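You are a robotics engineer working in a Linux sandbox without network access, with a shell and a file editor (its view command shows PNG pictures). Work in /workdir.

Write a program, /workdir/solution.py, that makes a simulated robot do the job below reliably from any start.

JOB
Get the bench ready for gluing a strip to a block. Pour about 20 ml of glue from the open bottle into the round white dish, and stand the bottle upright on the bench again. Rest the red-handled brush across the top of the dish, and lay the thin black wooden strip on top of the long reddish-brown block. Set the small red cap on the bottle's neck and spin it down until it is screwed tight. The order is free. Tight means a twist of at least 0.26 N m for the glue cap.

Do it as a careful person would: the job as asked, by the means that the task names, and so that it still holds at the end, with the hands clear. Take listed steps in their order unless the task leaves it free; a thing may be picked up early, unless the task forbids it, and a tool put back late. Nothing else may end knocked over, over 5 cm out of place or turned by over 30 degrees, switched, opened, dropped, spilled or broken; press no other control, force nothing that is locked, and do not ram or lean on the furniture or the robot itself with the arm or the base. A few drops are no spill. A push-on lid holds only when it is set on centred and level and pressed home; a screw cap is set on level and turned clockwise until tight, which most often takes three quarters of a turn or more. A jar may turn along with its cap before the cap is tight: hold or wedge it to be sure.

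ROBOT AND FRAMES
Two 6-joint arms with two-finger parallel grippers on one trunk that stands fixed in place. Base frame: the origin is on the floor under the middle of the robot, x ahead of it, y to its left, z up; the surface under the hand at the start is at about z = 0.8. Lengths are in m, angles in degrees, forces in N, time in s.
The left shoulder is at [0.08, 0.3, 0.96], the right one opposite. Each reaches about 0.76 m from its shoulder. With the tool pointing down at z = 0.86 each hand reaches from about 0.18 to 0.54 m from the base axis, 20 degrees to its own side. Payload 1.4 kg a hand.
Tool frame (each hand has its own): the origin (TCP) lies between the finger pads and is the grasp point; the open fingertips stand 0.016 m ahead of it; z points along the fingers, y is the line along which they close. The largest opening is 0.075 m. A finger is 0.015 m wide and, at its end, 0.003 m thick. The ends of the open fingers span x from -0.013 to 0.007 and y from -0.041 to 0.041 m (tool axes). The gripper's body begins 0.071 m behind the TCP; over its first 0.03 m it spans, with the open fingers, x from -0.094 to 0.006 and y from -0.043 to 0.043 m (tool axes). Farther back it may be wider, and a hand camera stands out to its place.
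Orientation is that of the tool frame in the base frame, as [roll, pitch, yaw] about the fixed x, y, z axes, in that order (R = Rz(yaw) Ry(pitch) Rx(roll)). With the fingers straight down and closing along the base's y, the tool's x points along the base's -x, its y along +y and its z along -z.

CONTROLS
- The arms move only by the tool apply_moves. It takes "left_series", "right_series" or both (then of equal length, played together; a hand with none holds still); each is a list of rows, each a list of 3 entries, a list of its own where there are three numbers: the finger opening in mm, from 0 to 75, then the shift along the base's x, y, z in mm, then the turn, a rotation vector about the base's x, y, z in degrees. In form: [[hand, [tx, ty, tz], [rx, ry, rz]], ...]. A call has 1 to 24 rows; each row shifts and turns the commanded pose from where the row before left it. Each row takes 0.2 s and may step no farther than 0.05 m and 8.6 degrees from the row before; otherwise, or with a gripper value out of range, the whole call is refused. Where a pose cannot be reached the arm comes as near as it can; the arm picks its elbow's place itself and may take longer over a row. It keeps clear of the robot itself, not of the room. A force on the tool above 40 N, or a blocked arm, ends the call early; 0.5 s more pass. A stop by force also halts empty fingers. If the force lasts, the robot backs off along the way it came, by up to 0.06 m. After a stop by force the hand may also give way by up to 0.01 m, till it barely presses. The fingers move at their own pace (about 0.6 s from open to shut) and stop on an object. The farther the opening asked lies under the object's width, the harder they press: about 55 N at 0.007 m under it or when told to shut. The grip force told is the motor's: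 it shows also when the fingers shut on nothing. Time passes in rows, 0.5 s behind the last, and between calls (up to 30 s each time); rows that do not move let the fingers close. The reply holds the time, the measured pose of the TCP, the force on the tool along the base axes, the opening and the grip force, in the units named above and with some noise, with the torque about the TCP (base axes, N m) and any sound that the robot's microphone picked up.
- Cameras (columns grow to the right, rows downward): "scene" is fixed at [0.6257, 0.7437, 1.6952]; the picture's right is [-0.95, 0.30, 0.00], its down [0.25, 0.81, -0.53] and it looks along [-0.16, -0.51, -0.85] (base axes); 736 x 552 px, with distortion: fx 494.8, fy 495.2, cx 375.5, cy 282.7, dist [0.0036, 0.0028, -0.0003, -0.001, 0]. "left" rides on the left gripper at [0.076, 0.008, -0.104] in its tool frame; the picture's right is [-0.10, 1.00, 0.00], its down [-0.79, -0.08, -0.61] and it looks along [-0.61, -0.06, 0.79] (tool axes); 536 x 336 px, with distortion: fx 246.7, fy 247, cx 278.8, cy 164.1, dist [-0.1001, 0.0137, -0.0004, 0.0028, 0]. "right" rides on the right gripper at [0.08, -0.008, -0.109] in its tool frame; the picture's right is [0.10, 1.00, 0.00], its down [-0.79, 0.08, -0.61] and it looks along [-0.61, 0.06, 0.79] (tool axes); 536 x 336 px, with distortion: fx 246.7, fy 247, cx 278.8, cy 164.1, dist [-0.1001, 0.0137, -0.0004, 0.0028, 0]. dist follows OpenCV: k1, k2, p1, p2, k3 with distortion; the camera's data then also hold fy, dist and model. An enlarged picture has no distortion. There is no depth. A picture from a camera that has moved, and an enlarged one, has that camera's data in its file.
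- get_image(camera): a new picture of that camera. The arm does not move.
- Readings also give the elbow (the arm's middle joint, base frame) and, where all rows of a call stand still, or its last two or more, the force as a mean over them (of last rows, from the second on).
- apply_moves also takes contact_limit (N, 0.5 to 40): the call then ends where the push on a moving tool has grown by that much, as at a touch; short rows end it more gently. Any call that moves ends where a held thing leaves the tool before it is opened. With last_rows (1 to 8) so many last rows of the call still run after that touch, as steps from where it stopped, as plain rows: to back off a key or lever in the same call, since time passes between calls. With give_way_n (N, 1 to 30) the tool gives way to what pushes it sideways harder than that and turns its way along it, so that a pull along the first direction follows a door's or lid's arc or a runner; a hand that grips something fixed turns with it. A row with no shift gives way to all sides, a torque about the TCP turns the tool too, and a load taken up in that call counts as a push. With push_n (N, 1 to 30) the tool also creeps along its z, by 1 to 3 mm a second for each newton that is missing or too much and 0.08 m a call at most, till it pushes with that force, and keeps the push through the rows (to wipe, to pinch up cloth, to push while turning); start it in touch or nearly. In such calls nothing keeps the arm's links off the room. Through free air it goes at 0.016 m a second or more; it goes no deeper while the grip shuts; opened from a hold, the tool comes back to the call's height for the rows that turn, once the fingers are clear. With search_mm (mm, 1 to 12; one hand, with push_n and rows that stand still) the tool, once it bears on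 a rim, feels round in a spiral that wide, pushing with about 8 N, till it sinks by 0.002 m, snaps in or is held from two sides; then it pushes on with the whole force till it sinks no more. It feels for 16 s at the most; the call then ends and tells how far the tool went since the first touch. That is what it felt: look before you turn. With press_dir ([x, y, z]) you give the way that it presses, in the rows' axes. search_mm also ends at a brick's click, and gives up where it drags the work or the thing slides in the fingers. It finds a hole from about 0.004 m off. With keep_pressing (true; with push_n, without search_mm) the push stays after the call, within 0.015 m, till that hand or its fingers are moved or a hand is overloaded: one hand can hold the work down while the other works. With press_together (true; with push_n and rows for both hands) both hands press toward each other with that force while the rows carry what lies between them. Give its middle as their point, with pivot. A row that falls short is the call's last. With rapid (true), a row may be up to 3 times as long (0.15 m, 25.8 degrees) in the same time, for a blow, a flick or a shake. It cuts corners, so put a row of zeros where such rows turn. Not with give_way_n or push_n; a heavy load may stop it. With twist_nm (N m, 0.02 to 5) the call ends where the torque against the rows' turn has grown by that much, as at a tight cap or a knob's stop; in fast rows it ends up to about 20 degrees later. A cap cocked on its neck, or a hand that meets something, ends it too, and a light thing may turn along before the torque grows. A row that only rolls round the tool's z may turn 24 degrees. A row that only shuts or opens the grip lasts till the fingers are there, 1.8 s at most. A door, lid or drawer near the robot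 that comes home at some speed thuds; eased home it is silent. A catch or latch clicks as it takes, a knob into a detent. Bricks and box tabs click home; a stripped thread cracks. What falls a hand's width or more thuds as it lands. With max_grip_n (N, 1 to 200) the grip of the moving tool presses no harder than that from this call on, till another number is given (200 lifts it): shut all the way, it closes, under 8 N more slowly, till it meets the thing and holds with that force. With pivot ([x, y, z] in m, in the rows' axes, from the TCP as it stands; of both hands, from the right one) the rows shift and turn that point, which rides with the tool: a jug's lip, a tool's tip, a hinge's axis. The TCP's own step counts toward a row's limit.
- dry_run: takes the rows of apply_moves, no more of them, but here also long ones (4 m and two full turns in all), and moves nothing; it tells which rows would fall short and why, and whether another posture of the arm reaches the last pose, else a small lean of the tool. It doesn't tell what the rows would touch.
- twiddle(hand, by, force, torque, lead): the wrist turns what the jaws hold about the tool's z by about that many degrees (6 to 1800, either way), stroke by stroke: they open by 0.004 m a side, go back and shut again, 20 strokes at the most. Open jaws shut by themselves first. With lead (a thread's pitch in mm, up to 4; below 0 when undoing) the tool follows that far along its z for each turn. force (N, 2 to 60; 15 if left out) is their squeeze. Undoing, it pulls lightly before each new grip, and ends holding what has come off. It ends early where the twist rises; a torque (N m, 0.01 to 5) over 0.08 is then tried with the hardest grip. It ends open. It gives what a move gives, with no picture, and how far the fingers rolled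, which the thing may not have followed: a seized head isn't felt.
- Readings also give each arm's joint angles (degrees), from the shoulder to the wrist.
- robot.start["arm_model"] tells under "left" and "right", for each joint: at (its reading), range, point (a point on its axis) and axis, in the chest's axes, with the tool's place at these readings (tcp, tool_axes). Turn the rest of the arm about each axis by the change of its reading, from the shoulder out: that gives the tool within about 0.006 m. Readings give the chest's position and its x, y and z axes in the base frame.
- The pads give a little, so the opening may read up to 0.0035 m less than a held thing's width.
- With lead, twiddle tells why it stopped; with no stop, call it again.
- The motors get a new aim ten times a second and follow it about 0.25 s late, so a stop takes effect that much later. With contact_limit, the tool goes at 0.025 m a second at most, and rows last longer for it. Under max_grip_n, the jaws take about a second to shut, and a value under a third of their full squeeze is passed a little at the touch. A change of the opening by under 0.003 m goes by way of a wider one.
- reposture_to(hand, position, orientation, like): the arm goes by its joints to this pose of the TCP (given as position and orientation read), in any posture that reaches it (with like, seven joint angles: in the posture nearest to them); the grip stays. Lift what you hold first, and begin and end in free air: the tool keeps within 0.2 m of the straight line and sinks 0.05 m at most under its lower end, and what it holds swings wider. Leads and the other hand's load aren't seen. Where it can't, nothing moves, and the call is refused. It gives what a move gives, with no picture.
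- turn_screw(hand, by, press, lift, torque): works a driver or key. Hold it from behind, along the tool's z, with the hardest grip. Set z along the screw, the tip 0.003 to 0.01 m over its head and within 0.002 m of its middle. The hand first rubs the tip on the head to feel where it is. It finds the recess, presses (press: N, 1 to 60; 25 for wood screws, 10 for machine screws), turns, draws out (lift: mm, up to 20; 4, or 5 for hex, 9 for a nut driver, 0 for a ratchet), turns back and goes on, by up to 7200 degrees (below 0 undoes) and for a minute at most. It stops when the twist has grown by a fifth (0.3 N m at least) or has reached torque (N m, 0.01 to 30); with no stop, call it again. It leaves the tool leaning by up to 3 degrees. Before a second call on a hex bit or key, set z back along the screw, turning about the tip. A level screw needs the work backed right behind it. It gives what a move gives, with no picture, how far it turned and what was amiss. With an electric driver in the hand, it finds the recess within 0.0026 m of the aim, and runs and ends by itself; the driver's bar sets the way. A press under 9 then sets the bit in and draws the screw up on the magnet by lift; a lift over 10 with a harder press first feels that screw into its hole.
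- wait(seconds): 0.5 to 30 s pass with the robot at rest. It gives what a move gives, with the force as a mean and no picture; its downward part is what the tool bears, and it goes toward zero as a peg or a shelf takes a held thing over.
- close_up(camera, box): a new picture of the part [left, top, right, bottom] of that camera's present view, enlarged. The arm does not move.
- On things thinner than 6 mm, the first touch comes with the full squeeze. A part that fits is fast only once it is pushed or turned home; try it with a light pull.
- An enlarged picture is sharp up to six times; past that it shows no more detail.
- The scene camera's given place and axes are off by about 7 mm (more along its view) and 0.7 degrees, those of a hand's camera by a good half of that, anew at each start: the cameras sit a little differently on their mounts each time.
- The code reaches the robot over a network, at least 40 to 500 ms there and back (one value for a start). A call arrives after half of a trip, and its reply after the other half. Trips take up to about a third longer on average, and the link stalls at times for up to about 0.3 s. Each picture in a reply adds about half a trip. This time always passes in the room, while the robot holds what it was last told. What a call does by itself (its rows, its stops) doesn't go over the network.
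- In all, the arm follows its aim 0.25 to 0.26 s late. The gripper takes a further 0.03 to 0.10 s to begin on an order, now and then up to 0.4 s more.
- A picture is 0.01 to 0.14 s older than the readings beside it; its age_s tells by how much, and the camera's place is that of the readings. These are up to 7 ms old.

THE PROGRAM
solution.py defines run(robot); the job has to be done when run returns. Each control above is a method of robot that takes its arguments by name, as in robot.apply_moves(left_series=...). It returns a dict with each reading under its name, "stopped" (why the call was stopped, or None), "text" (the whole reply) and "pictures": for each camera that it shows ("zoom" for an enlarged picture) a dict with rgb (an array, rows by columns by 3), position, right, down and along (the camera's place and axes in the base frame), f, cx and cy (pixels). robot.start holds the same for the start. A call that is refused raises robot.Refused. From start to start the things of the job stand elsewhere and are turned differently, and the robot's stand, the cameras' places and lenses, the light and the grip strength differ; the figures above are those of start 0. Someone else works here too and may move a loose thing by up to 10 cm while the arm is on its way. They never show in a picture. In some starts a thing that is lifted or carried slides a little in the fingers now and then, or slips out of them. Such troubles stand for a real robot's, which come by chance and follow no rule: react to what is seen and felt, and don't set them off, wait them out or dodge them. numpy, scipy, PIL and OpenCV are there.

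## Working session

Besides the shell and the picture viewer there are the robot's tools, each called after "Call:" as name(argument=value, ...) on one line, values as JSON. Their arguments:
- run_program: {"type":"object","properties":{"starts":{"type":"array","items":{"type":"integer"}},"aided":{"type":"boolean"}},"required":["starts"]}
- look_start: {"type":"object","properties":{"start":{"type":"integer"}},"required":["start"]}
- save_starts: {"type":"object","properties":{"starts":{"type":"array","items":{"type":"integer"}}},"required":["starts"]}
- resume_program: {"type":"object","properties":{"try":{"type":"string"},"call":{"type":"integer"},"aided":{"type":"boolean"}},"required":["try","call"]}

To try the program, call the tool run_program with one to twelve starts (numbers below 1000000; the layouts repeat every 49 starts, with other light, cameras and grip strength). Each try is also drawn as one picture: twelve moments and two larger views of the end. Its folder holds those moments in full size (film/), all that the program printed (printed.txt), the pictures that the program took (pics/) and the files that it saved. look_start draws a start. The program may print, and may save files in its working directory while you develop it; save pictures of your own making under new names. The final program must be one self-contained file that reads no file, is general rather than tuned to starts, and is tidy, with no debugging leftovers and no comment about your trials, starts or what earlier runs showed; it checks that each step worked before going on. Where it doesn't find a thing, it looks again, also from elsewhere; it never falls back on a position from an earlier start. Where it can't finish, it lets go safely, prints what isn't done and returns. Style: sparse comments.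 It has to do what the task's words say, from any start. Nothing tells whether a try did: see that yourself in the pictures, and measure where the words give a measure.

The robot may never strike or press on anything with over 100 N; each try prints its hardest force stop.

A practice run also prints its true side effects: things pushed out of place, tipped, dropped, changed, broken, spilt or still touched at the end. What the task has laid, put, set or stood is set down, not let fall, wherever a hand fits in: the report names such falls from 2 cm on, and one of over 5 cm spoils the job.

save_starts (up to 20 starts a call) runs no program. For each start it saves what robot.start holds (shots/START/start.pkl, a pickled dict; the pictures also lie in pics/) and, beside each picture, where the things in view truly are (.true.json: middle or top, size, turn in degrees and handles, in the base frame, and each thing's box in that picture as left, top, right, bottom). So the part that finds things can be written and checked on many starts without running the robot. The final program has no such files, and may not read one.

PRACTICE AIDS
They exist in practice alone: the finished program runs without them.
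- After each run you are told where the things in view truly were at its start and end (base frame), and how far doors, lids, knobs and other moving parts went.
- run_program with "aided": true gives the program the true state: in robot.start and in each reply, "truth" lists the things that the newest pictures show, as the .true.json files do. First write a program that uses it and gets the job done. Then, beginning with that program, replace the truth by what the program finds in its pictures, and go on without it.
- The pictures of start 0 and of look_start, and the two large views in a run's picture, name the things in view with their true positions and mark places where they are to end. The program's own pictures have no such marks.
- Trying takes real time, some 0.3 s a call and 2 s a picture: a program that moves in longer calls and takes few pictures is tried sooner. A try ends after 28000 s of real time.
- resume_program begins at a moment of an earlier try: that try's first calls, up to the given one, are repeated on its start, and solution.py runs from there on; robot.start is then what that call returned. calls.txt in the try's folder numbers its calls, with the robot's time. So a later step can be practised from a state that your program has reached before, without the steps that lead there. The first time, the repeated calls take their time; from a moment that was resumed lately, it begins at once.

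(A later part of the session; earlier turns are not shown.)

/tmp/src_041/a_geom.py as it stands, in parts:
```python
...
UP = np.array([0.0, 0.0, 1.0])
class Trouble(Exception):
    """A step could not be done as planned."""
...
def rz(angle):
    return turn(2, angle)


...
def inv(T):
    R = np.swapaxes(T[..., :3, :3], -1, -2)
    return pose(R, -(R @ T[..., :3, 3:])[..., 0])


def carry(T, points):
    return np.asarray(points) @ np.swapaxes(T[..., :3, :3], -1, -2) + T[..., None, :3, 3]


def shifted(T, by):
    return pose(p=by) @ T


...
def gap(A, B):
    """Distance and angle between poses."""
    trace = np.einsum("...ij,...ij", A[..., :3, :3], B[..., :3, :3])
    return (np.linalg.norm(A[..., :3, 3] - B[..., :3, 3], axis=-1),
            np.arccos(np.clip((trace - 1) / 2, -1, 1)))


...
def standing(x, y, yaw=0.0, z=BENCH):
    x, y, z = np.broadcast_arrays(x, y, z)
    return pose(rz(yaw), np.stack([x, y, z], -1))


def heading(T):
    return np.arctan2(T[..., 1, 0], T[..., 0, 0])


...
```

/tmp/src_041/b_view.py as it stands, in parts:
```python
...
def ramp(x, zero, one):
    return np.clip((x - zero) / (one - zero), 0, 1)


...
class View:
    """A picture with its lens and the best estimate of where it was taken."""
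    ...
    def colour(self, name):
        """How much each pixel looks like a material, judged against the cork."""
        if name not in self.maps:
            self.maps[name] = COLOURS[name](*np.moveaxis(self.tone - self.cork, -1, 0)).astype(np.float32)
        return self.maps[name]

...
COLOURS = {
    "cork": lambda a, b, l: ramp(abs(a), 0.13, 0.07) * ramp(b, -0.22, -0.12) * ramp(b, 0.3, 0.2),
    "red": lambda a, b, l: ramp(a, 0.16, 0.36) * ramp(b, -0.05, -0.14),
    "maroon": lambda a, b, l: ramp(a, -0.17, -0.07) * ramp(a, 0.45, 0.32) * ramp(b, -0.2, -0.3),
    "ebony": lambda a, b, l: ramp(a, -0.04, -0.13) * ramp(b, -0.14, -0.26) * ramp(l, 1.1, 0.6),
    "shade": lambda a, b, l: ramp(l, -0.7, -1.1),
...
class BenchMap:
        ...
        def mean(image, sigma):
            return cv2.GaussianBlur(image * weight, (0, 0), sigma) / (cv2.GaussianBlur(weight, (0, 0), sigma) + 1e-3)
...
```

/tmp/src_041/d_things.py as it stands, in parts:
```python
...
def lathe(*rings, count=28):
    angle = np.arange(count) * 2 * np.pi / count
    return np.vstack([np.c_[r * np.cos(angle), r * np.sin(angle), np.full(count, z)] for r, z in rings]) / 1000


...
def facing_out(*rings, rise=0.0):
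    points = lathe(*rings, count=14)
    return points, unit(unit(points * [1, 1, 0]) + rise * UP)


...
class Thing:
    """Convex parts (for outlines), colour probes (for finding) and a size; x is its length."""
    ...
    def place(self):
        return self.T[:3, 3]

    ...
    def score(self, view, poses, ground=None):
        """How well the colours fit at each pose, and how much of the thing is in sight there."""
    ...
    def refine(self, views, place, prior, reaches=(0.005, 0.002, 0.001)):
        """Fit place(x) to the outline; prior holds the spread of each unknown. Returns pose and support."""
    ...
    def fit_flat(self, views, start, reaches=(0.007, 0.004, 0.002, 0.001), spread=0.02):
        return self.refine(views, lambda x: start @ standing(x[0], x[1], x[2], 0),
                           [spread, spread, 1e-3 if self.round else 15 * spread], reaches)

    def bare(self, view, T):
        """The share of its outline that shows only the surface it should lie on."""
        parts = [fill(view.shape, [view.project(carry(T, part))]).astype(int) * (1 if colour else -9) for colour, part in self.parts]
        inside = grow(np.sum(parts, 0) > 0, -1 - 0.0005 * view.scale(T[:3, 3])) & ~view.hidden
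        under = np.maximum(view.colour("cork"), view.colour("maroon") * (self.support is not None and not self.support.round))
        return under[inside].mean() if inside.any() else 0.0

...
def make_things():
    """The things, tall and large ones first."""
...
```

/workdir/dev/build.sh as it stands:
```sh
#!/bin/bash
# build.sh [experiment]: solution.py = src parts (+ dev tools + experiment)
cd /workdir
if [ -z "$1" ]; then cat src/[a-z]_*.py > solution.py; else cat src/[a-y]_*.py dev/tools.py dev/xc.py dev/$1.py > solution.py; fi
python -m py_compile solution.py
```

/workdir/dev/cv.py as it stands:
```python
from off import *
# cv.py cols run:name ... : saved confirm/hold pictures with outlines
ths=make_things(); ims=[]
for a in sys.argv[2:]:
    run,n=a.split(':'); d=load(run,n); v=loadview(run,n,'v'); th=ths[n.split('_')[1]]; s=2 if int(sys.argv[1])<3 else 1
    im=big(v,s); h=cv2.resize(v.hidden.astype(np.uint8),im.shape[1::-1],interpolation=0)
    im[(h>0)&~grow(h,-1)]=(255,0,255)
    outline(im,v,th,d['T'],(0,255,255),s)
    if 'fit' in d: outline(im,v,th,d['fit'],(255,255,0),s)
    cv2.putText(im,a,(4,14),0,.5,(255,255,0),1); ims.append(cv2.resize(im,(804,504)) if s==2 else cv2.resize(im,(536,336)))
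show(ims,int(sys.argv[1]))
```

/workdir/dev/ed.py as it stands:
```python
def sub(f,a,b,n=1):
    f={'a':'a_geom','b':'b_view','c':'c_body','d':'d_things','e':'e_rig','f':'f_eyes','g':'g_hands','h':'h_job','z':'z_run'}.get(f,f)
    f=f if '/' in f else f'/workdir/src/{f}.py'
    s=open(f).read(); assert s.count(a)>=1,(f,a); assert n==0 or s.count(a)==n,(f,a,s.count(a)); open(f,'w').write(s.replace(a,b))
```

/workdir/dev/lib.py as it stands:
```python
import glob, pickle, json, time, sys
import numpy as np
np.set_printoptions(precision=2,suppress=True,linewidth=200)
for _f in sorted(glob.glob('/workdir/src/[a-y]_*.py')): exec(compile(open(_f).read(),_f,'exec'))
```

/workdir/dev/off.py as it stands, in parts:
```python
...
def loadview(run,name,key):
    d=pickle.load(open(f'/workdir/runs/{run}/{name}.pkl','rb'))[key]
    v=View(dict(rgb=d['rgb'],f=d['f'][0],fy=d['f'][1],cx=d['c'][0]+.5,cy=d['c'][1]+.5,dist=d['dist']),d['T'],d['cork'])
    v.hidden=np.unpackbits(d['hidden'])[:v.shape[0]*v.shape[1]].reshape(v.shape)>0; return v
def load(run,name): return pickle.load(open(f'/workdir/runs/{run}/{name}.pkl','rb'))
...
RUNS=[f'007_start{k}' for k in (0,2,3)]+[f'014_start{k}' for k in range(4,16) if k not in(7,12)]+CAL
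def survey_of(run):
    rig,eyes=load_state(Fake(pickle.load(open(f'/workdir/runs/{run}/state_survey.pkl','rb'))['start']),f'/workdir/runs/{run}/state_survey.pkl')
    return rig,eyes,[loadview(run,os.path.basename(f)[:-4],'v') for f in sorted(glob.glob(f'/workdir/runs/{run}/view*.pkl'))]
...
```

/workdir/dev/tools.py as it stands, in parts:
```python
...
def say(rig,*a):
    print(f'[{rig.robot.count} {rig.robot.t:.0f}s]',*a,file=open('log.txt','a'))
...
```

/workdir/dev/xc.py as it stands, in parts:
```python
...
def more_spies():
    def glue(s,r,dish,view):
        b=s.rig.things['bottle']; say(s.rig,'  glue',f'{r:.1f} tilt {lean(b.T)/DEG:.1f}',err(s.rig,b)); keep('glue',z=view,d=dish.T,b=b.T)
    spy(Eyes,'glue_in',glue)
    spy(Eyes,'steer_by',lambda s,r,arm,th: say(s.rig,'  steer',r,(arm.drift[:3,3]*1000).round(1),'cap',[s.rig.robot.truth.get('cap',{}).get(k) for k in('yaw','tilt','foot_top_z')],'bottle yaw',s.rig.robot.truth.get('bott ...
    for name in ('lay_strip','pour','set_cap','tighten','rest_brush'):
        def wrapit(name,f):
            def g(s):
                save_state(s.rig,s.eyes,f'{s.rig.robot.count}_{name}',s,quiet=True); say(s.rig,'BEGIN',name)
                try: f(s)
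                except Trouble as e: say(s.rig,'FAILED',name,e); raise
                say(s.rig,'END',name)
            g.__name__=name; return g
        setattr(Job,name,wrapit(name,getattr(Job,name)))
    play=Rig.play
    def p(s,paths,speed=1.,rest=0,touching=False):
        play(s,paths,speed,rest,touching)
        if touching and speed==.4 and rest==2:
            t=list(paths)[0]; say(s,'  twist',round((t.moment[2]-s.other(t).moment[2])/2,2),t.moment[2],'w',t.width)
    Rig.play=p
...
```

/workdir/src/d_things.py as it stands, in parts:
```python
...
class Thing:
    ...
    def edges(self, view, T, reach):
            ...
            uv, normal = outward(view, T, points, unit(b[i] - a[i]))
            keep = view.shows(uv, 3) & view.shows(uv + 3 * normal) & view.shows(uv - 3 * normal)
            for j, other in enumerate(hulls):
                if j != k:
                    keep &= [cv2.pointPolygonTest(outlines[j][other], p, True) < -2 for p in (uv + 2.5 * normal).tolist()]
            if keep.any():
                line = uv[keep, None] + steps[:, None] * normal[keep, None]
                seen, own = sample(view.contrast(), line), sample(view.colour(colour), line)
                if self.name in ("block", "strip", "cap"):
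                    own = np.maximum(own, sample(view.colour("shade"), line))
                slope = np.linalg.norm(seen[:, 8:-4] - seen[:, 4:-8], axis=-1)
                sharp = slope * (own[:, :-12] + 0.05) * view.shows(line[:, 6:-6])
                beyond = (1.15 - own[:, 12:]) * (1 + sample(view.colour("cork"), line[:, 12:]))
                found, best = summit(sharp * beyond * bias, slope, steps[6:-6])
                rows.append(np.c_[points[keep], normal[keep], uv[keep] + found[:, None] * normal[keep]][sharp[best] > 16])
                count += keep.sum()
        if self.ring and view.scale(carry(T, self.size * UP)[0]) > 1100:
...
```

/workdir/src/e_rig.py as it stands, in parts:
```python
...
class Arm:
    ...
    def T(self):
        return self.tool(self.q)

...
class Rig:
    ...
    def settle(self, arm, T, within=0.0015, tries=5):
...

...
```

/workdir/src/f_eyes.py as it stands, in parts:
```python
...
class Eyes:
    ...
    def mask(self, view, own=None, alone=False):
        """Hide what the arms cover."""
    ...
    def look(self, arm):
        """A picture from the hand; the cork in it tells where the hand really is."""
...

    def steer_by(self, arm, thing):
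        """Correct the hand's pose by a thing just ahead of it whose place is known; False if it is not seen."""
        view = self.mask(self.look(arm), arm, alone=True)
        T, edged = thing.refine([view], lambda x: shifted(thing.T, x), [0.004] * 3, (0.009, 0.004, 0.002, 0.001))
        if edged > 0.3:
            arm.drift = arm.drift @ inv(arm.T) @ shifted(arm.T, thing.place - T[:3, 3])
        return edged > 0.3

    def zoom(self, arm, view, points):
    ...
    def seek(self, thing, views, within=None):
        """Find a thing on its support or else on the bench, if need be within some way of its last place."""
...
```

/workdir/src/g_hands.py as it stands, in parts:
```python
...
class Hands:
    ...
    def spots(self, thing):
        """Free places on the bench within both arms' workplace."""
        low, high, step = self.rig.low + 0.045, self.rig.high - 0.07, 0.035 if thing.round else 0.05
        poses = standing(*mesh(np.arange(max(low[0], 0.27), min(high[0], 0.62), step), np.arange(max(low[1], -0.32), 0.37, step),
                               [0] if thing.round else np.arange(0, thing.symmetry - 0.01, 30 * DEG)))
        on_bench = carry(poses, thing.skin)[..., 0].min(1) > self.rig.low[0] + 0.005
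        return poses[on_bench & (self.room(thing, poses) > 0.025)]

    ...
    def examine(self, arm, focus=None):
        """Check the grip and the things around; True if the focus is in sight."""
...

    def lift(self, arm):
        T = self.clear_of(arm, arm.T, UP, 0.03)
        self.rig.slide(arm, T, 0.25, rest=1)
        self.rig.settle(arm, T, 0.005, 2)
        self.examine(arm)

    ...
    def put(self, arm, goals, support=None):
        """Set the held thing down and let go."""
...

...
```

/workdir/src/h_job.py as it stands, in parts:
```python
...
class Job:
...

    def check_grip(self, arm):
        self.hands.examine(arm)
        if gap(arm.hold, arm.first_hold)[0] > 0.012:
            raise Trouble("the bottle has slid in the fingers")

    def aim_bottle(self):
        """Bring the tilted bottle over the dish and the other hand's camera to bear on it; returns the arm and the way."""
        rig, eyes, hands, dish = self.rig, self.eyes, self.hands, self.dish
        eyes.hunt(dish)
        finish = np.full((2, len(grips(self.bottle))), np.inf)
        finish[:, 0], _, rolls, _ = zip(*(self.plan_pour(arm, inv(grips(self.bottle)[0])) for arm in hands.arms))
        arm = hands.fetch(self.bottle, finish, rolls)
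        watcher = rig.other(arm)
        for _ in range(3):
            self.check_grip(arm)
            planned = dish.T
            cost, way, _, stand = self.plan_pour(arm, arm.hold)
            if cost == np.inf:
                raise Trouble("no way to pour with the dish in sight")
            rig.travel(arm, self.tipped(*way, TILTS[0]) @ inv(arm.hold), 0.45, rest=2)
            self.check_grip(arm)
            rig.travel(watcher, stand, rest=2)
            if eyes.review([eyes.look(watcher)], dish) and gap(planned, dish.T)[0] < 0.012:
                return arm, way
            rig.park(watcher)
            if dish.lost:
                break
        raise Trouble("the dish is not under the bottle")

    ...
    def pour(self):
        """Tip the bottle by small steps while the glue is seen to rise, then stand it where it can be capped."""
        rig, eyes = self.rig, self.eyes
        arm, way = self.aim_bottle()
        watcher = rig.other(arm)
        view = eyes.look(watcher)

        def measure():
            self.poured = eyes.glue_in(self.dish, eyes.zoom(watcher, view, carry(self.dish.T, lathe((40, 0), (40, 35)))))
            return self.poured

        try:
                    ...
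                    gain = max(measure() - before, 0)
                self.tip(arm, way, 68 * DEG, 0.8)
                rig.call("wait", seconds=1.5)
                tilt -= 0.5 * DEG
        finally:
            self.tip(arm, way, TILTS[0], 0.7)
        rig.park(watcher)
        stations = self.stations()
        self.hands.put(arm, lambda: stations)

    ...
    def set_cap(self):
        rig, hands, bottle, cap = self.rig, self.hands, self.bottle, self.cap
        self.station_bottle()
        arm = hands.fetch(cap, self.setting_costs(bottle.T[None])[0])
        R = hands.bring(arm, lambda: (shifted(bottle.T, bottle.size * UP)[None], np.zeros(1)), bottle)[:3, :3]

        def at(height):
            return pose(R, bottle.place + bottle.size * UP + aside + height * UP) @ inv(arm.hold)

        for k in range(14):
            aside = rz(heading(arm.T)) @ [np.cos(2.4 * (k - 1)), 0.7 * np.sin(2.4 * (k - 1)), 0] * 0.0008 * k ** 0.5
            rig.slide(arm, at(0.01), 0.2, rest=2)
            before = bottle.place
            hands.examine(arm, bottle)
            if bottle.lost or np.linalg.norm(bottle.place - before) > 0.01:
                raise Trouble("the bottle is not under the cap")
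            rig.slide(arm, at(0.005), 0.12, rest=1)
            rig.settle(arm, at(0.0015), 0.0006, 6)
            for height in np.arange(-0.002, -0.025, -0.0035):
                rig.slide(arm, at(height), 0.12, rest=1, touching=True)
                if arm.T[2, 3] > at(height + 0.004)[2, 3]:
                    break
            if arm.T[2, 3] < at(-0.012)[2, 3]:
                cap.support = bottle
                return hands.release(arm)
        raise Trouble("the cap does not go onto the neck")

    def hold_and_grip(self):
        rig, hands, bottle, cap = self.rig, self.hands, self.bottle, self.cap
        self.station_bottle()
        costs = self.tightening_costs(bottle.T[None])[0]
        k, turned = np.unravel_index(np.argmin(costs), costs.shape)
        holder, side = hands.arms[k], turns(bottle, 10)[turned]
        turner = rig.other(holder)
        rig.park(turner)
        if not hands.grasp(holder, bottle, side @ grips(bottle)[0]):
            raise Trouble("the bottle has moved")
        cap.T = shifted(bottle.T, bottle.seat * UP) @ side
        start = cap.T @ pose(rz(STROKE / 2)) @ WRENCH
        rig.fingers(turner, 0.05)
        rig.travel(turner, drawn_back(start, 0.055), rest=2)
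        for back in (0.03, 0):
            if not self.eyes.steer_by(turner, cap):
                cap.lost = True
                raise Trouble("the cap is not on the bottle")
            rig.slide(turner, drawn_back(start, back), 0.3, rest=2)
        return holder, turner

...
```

View /tmp/v.png

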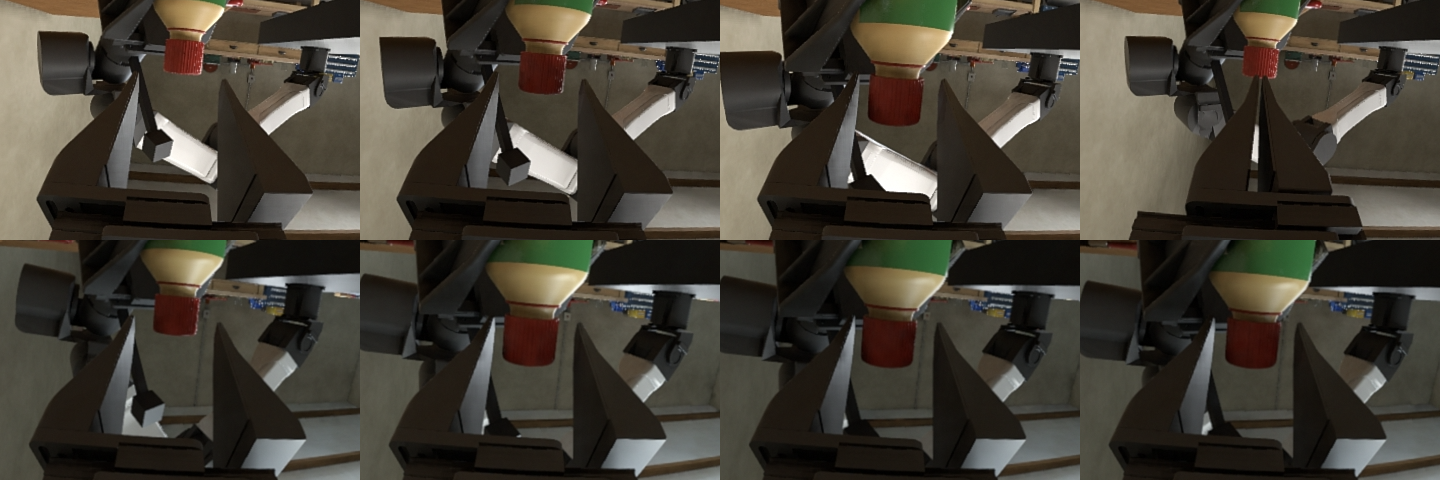

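```bash
cd /workdir/dev; cat off.py | cut -c1-220; python - <<'E'
from off import *
import json,glob
def V(run,n,cork=None):
    p=json.load(open(f'/workdir/runs/{run}/pics/{n}_right.json')); p['rgb']=cv2.imread(f'/workdir/runs/{run}/pics/{n}_right.png')[...,::-1].copy(); return View(p,np.eye(4),cork)
for run,ref,ns in (('043_start70','034',(('096',(181,73)),('109',(175,100)))),('043_start65','019',(('173',(170,103)),('205',(170,103))))):
    c=V(run,ref).cork; print('ref',c)
    for n,(u,v) in ns:
        a=V(run,n); b=V(run,n,c); u+=100; v+=60
        print(n,a.cork,'cap',a.tone[v,u],'bg',a.tone[v+45,u+15],[ (round(float(x.colour('red')[v,u]),2),round(float(x.colour('shade')[v,u]),2),round(float(x.colour('shade')[v+45,u+15]),2)) for x in(a,b)])
E
```

```text
from lib import *
exec(open('/workdir/dev/tools.py').read())
class Fake:
    Refused=Exception
    def __init__(s,start): s.start=start
def truth_of(S):
    out={}
    for f in glob.glob(f'/workdir/shots/{S}/pics/000_*.true.json'):
        for t in json.load(open(f))['things']: out[NM.get(t['name'],t['name'])]=t
    return out
def world(S):
    st=pickle.load(open(f'/workdir/shots/{S}/start.pkl','rb')); tap=Tap(Fake(st)); tap.truth=truth_of(S); rig=Rig(tap); use_truth(rig)
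    for a in rig.arms.values(): a.reading=mirrored(a.hand,PARK)
    return rig
def loadview(run,name,key):
    d=pickle.load(open(f'/workdir/runs/{run}/{name}.pkl','rb'))[key]
    v=View(dict(rgb=d['rgb'],f=d['f'][0],fy=d['f'][1],cx=d['c'][0]+.5,cy=d['c'][1]+.5,dist=d['dist']),d['T'],d['cork'])
    v.hidden=np.unpackbits(d['hidden'])[:v.shape[0]*v.shape[1]].reshape(v.shape)>0; return v
def load(run,name): return pickle.load(open(f'/workdir/runs/{run}/{name}.pkl','rb'))
def outline(im,view,th,T,c=(0,255,255),s=1):
    for _,part in th.parts:
        cv2.polylines(im,[np.round((cv2.convexHull(view.project(carry(T,part)).astype(np.float32))+.5)*s*8-4).astype(np.int32)],True,c,1,cv2.LINE_AA,3)
def circle(im,view,T,r,z,c=(0,255,255),s=1):
    uv=view.project(carry(T,lathe((r,z),count=60)))
    for u in (uv+.5)*s-.5: cv2.circle(im,tuple(np.round(u*8).astype(int).tolist()),6,c,-1,cv2.LINE_AA,3)
def big(view,s=2): return cv2.resize(view.rgb,None,fx=s,fy=s,interpolation=cv2.INTER_CUBIC)
def show(ims,cols=2,name='/tmp/v.png'):
    h=max(i.shape[0] for i in ims); w=max(i.shape[1] for i in ims); ims=[np.pad(i,((0,h-i.shape[0]),(0,w-i.shape[1]),(0,0))) for i in ims]
    while len(ims)%cols: ims.append(ims[0]*0)
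    cv2.imwrite(name,np.vstack([np.hstack(ims[i:i+cols]) for i in range(0,len(ims),cols)])[...,::-1])
CAL=[f'015_start{k}' for k in [1,7,12,*range(16,25)]]
RUNS=[f'007_start{k}' for k in (0,2,3)]+[f'014_start{k}' for k in range(4,16) if k not in(7,12)]+CAL
def survey_of(run):
    rig,eyes=load_state(Fake(pickle.load(open(f'/workdir/runs/{run}/state_survey.pkl','rb'))['start']),f'/workdir/runs/{run}/state_survey.pkl')
    return rig,eyes,[loadview(run,os.path.basename(f)[:-4],'v') for f in sorted(glob.glob(f'/workdir/runs/{run}/view*.pkl'))]
def align(A,B):
    a,b=A.mean(0),B.mean(0); H=(A-a).T@(B-b); t=np.arctan2(H[0,1]-H[1,0],H[0,0]+H[1,1]); R=rz(t); return pose(R,np.r_[b,0]-R@np.r_[a,0])
def state(run,name):
    p=f'/workdir/runs/{run}/state_{name}.pkl'; return load_state(Fake(pickle.load(open(p,'rb'))['start']),p)
def picture(run,n):
    d=json.load(open(f'/workdir/runs/{run}/pics/{n}.json')); d['rgb']=cv2.imread(f'/workdir/runs/{run}/pics/{n}.png')[...,::-1].copy(); return d
ref [0.32 0.45 4.71]
096 [0.25 0.36 3.63] cap [1.04 0.35 3.55] bg [0.08 0.23 4.17] [(0.0, 0.0, 0.0), (0.49, 1.0, 0.0)]
109 [0.25 0.36 3.76] cap [1.11 0.39 3.61] bg [0.1  0.22 4.17] [(0.0, 0.0, 0.0), (0.08, 0.99, 0.0)]
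ref [0.27 0.43 4.57]
173 [0.19 0.32 3.59] cap [1.08 0.42 3.58] bg [0.02 0.17 4.27] [(0.0, 0.0, 0.0), (0.0, 0.73, 0.0)]
205 [0.19 0.32 3.43] cap [1.07 0.39 3.46] bg [0.01 0.19 4.15] [(0.0, 0.0, 0.0), (0.0, 1.0, 0.0)]
```

```bash
cd /workdir; cat > dev/pk.py <<'E'
import sys,re,glob,numpy as np
np.set_printoptions(precision=1,suppress=True)
for d in sorted(glob.glob(f'/workdir/runs/{sys.argv[1]}_start*')):
    L=open(d+'/log.txt').read().split('\n'); out=[]; diffs=[]; cur=None; grip=''
    for l in L:
        if 'grasp' in l and ' cap ' in l: grip=' '.join(l.split()[3:7:3])
        if 'hold cap' in l: cur=None
        if 'peck' in l:
            n=[float(x) for x in re.findall(r'-?\d+\.?\d*',l.split('true')[1])]; diffs.append(np.array(n[:2])-n[2:4])
            if cur is None: cur=[None,None]; out.append(cur)
            cur[0]=n[2:4]
        if ' step ' in l and cur: cur[1]=float(l.split()[3])
    if diffs: print(d[-11:],grip,'bias',np.mean(diffs,0),len(diffs),' '.join(f'({a[0]:.1f},{a[1]:.1f}){"+" if z<-12 else ""}' for a,z in out))
E
python dev/pk.py 043; python dev/pk.py 042; cd dev; python - <<'E'
from ed import sub
sub('b','''"red": lambda a, b, l: ramp(a, 0.16, 0.36) * ramp(b, -0.05, -0.14),''','''"red": lambda a, b, l: np.maximum(ramp(a, 0.16, 0.36) * ramp(b, -0.05, -0.14), ramp(a, 0.38, 0.55)),''')
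E
cat lib.py | head; cat > t19.py <<'E'
from off import *
import lib
ths=make_things(); cap=ths['cap']; res=[]
for f in sorted(glob.glob('/workdir/runs/04[23]_*/h*_cap.pkl'))[::2]:
    run,n=f.split('/')[-2:]; n=n[:-4]; d=load(run,n); v=loadview(run,n,'v'); r=[]
    for name in('cap','kap'):
        cap.name=name; T,e=cap.refine([v],lambda x:shifted(d['T'],x),[.002]*3,(.004,.002,.001)); r+=[e,*(carry(inv(d['tool']),T[:3,3])[0]-carry(inv(d['tool']),d['T'][:3,3])[0])*1000]
    res.append(r+[cap.score(v,d['T'][None])[0][0]])
res=np.array(res); print(len(res)); print(np.percentile(res,[5,25,50,75,95],axis=0))
E
python t19.py
```

```text
043_start53 right 15 bias [-0.9 -0.1] 1 (-0.0,0.6)+
043_start58 left 15 bias [-0.3 -0.4] 2 (-0.2,-0.3) (1.2,-0.3)+
043_start60 left 30 bias [0.2 0.3] 1 (-0.2,-0.3)+
043_start63 left 15 bias [-0.8 -0.3] 7 (-0.2,-0.5) (1.0,0.4) (-1.2,-0.3) (0.7,0.8) (1.2,-0.7)+
043_start64 left 15 bias [-0.3 -0. ] 12 (-0.5,-0.2) (1.0,-0.3) (-1.5,-0.9) (0.8,1.2) (0.5,-0.2) (-1.9,0.5) (1.9,0.6) (-0.1,-1.3) (-1.1,1.5) (2.2,-0.5)+
043_start65 left 15 bias [-1.1  0.3] 4 (-0.7,1.4) (1.0,-0.2) (-0.8,0.6)+
043_start66 left 15 bias [-0.3 -0.2] 1 (0.3,0.2)+
043_start67 right 15 bias [-0.5 -0.2] 1 (-0.4,0.5)+
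043_start68 left 15 bias [ 0.6 -0.4] 1 (0.0,-0.4)+
043_start69 left 30 bias [-1.  -0.4] 9 (0.3,0.2) (0.7,-0.5) (-2.0,0.4) (-1.7,1.6) (0.9,-0.6)+
043_start70 right 15 bias [-0.2  0. ] 1 (0.2,-0.0)+
043_start71 right 15 bias [ 0.3 -0.6] 1 (-0.3,0.6)+
/042_start0 left 0 bias [-1.   0.4] 4 (0.2,-0.7) (-0.1,-0.4) (1.0,1.7)+
042_start51 left 0 bias [-1.  -0.7] 12 (-0.1,0.3) (0.3,0.8) (1.4,1.2) (-0.0,0.5) (1.3,1.2) (-0.1,1.1)+
042_start52 left 15 bias [-0.7 -1. ] 1 (0.2,0.1)+
042_start55 left 0 bias [-0.7 -0.4] 6 (-0.5,-0.7) (-0.5,-0.6) (0.3,-0.6)+
042_start56 left 30 bias [ 0.6 -0.3] 4 (0.5,-0.8) (0.2,-0.0) (0.8,-0.1) (-1.0,0.1)+
042_start57 left 0 bias [-0.7 -0.4] 1 (-0.1,-0.2)+
042_start59 left 0 bias [-0.3 -0.2] 6 (-1.1,0.5) (-0.2,0.2) (0.6,-0.2) (-1.3,-0.1) (-0.6,0.0)+
042_start61 left 15 bias [0.3 2.2] 1 (-0.6,-0.0)
042_start62 left 30 bias [ 0.4 -1.1] 1 (-0.0,-0.3)+
import glob, pickle, json, time, sys
import numpy as np
np.set_printoptions(precision=2,suppress=True,linewidth=200)
for _f in sorted(glob.glob('/workdir/src/[a-y]_*.py')): exec(compile(open(_f).read(),_f,'exec'))
65
[[ 0.71 -0.57 -0.1  -0.42  0.65 -0.68 -0.1  -0.41  0.39]
 [ 0.88 -0.21 -0.05 -0.21  0.91 -0.2  -0.04 -0.19  0.85]
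 [ 1.   -0.06 -0.01  0.14  1.   -0.04 -0.01  0.13  1.  ]
 [ 1.    0.19  0.03  0.36  1.    0.19  0.02  0.41  1.02]
 [ 1.    0.42  0.1   1.1   1.    0.38  0.1   1.27  1.02]]
```

```bash
cd /workdir; grep -E "seek|grasp.*False" runs/04[23]_*/log.txt | sed 's/runs.//; s/.log.txt//; s/  */ /g; s/lean.*//' | awk '{k=$1;sub(/:.*/,"",k); if(k!=p)printf "\n%s:",k; p=k; $1="";$2=""; printf "%s;",$0}' | cut -c1-260; echo; cd dev; python - <<'E'
from ed import sub
sub('d','''if self.name in ("block", "strip", "cap"):''','''if self.name in ("block", "strip"):''')
sub('f','''    def steer_by(self, arm, thing):
        """Correct the hand's pose by a thing just ahead of it whose place is known; False if it is not seen."""
        view = self.mask(self.look(arm), arm, alone=True)
        T, edged = thing.refine([view], lambda x: shifted(thing.T, x), [0.004] * 3, (0.009, 0.004, 0.002, 0.001))
        if edged > 0.3:
            arm.drift = arm.drift @ inv(arm.T) @ shifted(arm.T, thing.place - T[:3, 3])
        return edged > 0.3
''','''    def steer_by(self, arm, thing, within):
        """Correct the hand's pose by a thing just ahead of it whose place is known; False if it is not seen that near."""
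        view = self.mask(self.look(arm), arm, alone=True)
        T, edged = thing.refine([view], lambda x: shifted(thing.T, x), [within / 4] * 3, (0.6 * within, 0.004, 0.002, 0.001))
        seen = edged > 0.45 and gap(thing.T, T)[0] < within
        if seen:
            arm.drift = arm.drift @ inv(arm.T) @ shifted(arm.T, thing.place - T[:3, 3])
        return seen
''')
sub('h',"self.eyes.steer_by(turner, cap):","self.eyes.steer_by(turner, cap, 0.018):")
sub('h',"            self.eyes.steer_by(turner, cap)\n","            self.eyes.steer_by(turner, cap, 0.008)\n")
sub('h','''        for k in range(14):
            aside = rz(heading(arm.T)) @ [np.cos(2.4 * (k - 1)), 0.7 * np.sin(2.4 * (k - 1)), 0] * 0.0008 * k ** 0.5
''','''        for k in range(18):
            radius, angle = 0.0007 * (k % 6) ** 0.5, 2.4 * (k - 1)
            aside = rz(heading(arm.T)) @ [0.0004 + radius * np.cos(angle), 0.7 * radius * np.sin(angle), 0]
''')
sub('h','''    def check_grip(self, arm):
        self.hands.examine(arm)
        if gap(arm.hold, arm.first_hold)[0] > 0.012:
            raise Trouble("the bottle has slid in the fingers")

''','')
sub('h',"self.check_grip(arm)","hands.check_grip(arm)",0)
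sub('h','''        rig, eyes = self.rig, self.eyes
        arm, way = self.aim_bottle()''','''        rig, eyes, hands = self.rig, self.eyes, self.hands
        arm, way = self.aim_bottle()''')
sub('h',"        self.hands.put(arm, lambda: stations)","        hands.put(arm, lambda: stations)")
sub('g','''    def lift(self, arm):
''','''    def check_grip(self, arm):
        self.examine(arm)
        if gap(arm.hold, arm.first_hold)[0] > 0.012:
            raise Trouble(f"the {arm.held.name} has slid in the fingers")

    def lift(self, arm):
''')
sub('g','''        self.rig.settle(arm, T, 0.005, 2)
        self.examine(arm)''','''        self.rig.settle(arm, T, 0.005, 2)
        self.check_grip(arm)''')
sub('g','''        on_bench = carry(''','''        poses = np.concatenate([poses, standing(*thing.place[:2], heading(thing.T))[None]])
        on_bench = carry(''')
sub('/workdir/dev/xc.py',"lambda s,r,arm,th: say(s.rig,'  steer'","lambda s,r,arm,th,w: say(s.rig,'  steer'")
E
cd ..; dev/build.sh x18
```

```text
042_start52:  seek brush False [-2.5 -0.3 0. ] -0d;
043_start60:  seek bottle True [ 2.1 -0.9 0. ];
043_start65:  seek bottle True [ 2. -0.9 -1. ];
043_start71:  seek bottle False [1.7 1.7 0. ];
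```

```bash
cd /workdir; grep -B3 -A4 "seek bottle False" runs/043_start71/log.txt | sed 's/  */ /g' | cut -c1-130; grep -B2 -A2 "seek brush False" runs/042_start52/log.txt | sed 's/  */ /g' | cut -c1-130; ls runs/043_start71/c*pkl runs/042_start52/c*pkl; du -sh runs; df -h /workdir | tail -1
```

```text
[30 59s] grasp right cap tilt 15 x -0 True [1.8 2. 0. ] lean 0/0 w 0.0275 drift [ 2.3 -2.5 -0.3]
[32 62s] hold cap 0.35 change [ 0. 0. -0.] [ 0. -0. 0.] belief [ 1.5 2.2 -0.3] lean 0/0 w 0.0276
[32 62s] confirm bottle 0.54 0.27 bare 0.57 [0.8 2.1 0. ] lean 0/0 was [1.7 1.7 0. ] lean 0/0
[33 62s] seek bottle False [1.7 1.7 0. ] lean 0/0
[35 68s] hold cap 0.28 change [ 0.9 -7.9 -17.4] [-12. 2. -0.] belief [ 1.2 2.4 -0.6] lean 0/0 w 0.0275
[37 71s] hold cap 0.41 change [ 3.2 41.8 -50.5] [31. -3. 1.] belief [ 1.7 1.8 -0.3] lean 0/0 w 0.0275
[44 81s] peck true [0. 0.] belief [-0.3 0.6] z 1 0.8 tilt 0 0
[45 82s] step -1.5 lag 0.5 btilt 0 0
[45 93s] released left
[50 104s] confirm brush 0.49 0.61 bare 0.22 [ 1.8 12.6 0. ] -14d lean 0/0 was [-2.5 -0.3 0. ] -0d lean 0/0
[51 104s] seek brush False [-2.5 -0.3 0. ] -0d lean 0/0
[57 114s] hold cap 1.00 change [ 0.3 -0. -0.3] [-0. -0. 0.] belief [ 2.4 -0.7 0. ] lean 0/0 w 0.0274
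[57 114s] grasp left cap tilt 15 x -1 True [ 2.4 -0.7 0. ] lean 0/0 w 0.0274 drift [-0.3 -0.9 0.7]
runs/042_start52/c50_brush.pkl
runs/043_start71/c27_bottle.pkl
runs/043_start71/c27_cap.pkl
runs/043_start71/c30_bottle.pkl
runs/043_start71/c30_cap.pkl
runs/043_start71/c32_bottle.pkl
3.7G	runs
/dev/vda        252G  5.3G   76G   7% /
```

```bash
cd /workdir/dev; python - <<'E'
from ed import sub
sub('d','''            fit = least_squares(misfit, x, x_scale=np.asarray(prior), loss="cauchy" if reach < 0.003 else "soft_l1",
                                f_scale=0.8, xtol=1e-3, ftol=1e-4)''','''            fit = least_squares(misfit, x, bounds=(-4 * prior, 4 * prior), x_scale=prior, f_scale=0.8, xtol=1e-3, ftol=1e-4,
                                loss="cauchy" if reach < 0.003 else "soft_l1")''')
sub('d','''        x, support = np.zeros(len(prior)), 0.0
''','''        x, prior, support = np.zeros(len(prior)), np.asarray(prior), 0.0
''')
sub('d',"/ 30, 1)) / np.asarray(prior)","/ 30, 1)) / prior")
E
python cv.py 3 043_start71:c32_bottle 043_start71:h35_cap 043_start71:h37_cap 043_start71:c27_cap 042_start52:c50_brush; python - <<'E'
from off import *
ths=make_things()
for n in('c32_bottle','h35_cap','h37_cap','c27_cap'):
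    v=loadview('043_start71',n,'v'); d=load('043_start71',n); th=ths[n.split('_')[1]]; T,e=th.fit_flat([v],d['T'],spread=.005); print(n,v.cork,e,th.score(v,T[None]),th.bare(v,T))
E
```

```text
c32_bottle [0.27 0.42 4.58] 0.5376344086021505 (array([0.27]), array([0.68])) 0.5700875
h35_cap [0.28 0.41 4.64] 0.5882352941176471 (array([0.14]), array([0.86])) 0.0
h37_cap [0.27 0.4  4.72] 0.5588235294117647 (array([0.14]), array([0.86])) 0.0
c27_cap [0.27 0.41 4.69] 0.6206896551724138 (array([0.2]), array([1.])) 0.0
```

View /tmp/v.png

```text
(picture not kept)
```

```bash
cd /workdir/dev; grep -n "bounds=" ../src/d_things.py | head -2; grep -c gloss ../src/b_view.py; python - <<'E'
from ed import sub
sub('b','''    "neck": lambda''','''    "gloss": lambda a, b, l: np.maximum(COLOURS["red"](a, b, l), 0.6 * ramp(b, -0.2, -0.32)),
    "neck": lambda''')
sub('d','''Thing("cap", (29, 29, 24), 0, [("red", lathe((14.5, 0), (14.5, 22.5), (13.5, 24)))],
              [("red", (lathe((11, 24), (5, 24), count=8), np.tile(UP, (16, 1)))), ("red", facing_out((14.5, 4), (14.5, 14)))],''','''Thing("cap", (29, 29, 24), 0, [("gloss", lathe((14.5, 0), (14.5, 22.5), (13.5, 24)))],
              [("red", facing_out((14.5, 4), (14.5, 14))), ("gloss", (lathe((11, 24), (5, 24), count=8), np.tile(UP, (16, 1))))],''')
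E
python t19.py; python - <<'E'
from off import *
ths=make_things()
for n in('h35_cap','h37_cap','c27_cap'):
    v=loadview('043_start71',n,'v'); d=load('043_start71',n); th=ths[n.split('_')[1]]; T,e=th.fit_flat([v],d['T'],spread=.005); print(n,e,th.score(v,T[None]),th.bare(v,T))
E
ls t*.py; grep -l survey_of t*.py
```

```text
180:            fit = least_squares(misfit, x, bounds=(-4 * prior, 4 * prior), x_scale=prior, f_scale=0.8, xtol=1e-3, ftol=1e-4,
0
65
[[ 0.83 -0.68 -0.11 -0.41  0.83 -0.68 -0.11 -0.41  0.62]
 [ 0.97 -0.2  -0.04 -0.19  0.97 -0.2  -0.04 -0.19  0.89]
 [ 1.   -0.   -0.01  0.07  1.   -0.   -0.01  0.07  1.  ]
 [ 1.    0.19  0.03  0.36  1.    0.19  0.03  0.36  1.02]
 [ 1.    1.02  0.16  1.22  1.    1.02  0.16  1.22  1.02]]
h35_cap 1.0 (array([0.79]), array([0.86])) 0.0
h37_cap 0.9705882352941176 (array([0.78]), array([0.86])) 0.0
c27_cap 0.9482758620689655 (array([0.71]), array([1.])) 0.0
t1.py
t10.py
t11.py
t12.py
t13.py
t14.py
t15.py
t16.py
t17.py
t18.py
t19.py
t2.py
t3.py
t4.py
t5.py
t6.py
t7.py
t8.py
t9.py
tools.py
t7.py
t8.py
```

```bash
cd /workdir/dev; cat > t20.py <<'E'
from off import *
# finder regression on saved surveys
worst={}
for run in RUNS[int(sys.argv[1])::int(sys.argv[2])]:
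    try: rig,eyes,views=survey_of(run)
    except Exception as e: print(run,'skip',str(e)[:40]); continue
    for th in rig.things.values(): th.T=None; th.lost=False; th.support=None
    line=''
    for n,th in rig.things.items():
        ok=eyes.seek(th,views); t=rig.robot.truth.get(n)
        if not ok: line+=f' {n}:MISSING'
        elif t:
            d=np.linalg.norm(th.place[:2]-t['centre'][:2])*1000; worst[n]=max(worst.get(n,0),round(d,1))
            if d>6: line+=f' {n}:{d:.0f}'
    if line: print(run,line,flush=True)
print(worst)
E
(timeout 550 python t20.py 0 2 > /tmp/a.txt 2>&1 &  timeout 550 python t20.py 1 2 > /tmp/b.txt 2>&1; wait); cat /tmp/a.txt /tmp/b.txt | cut -c1-200; cd ..; dev/build.sh x18
```

```text
014_start5  bottle:6 cap:7 felt:8
014_start8  brush:6
014_start10  bottle:10 dish:9 block:7 brush:12 cap:11 strip:10 felt:11
014_start13  bottle:16 dish:21 block:14 brush:18 cap:15 strip:8 felt:21
014_start15  bottle:8 dish:6 brush:13 cap:9 strip:8 felt:9
015_start7  bottle:32 dish:26 block:18 brush:36 cap:28 strip:19 felt:36
015_start16  bottle:8 dish:8 block:7 brush:12 cap:9 strip:9 felt:11
015_start18  dish:11 block:11 brush:9 cap:7 strip:8 felt:10
015_start20  bottle:8 dish:9 block:9 felt:9
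015_start22  bottle:12 dish:15 block:16 brush:8 cap:12 strip:15 felt:12
015_start24  brush:10
{'bottle': np.float64(32.0), 'dish': np.float64(25.8), 'block': np.float64(18.0), 'brush': np.float64(35.7), 'cap': np.float64(28.3), 'strip': np.float64(19.0), 'felt': np.float64(35.6)}
007_start2  bottle:18 dish:12 block:MISSING brush:15 cap:13 strip:10 felt:16
014_start4  bottle:9 dish:10 block:8 cap:6 strip:6 felt:9
014_start6  bottle:6 brush:10 felt:7
014_start9  bottle:8 dish:11 block:11 strip:9 felt:8
014_start11  bottle:15 dish:18 block:19 brush:22 cap:15 strip:16 felt:20
014_start14  brush:10
015_start17  bottle:7 dish:9 block:8 brush:7 felt:7
015_start19  bottle:10 dish:7 brush:15 cap:11 strip:9 felt:13
015_start21  bottle:10 dish:8 brush:15 cap:12 strip:9 felt:14
015_start23  bottle:9 dish:8 block:11 brush:11 cap:8 strip:8 felt:11
{'bottle': np.float64(17.7), 'dish': np.float64(18.2), 'brush': np.float64(22.0), 'cap': np.float64(15.2), 'strip': np.float64(15.5), 'felt': np.float64(20.0), 'block': np.float64(18.8)}
```

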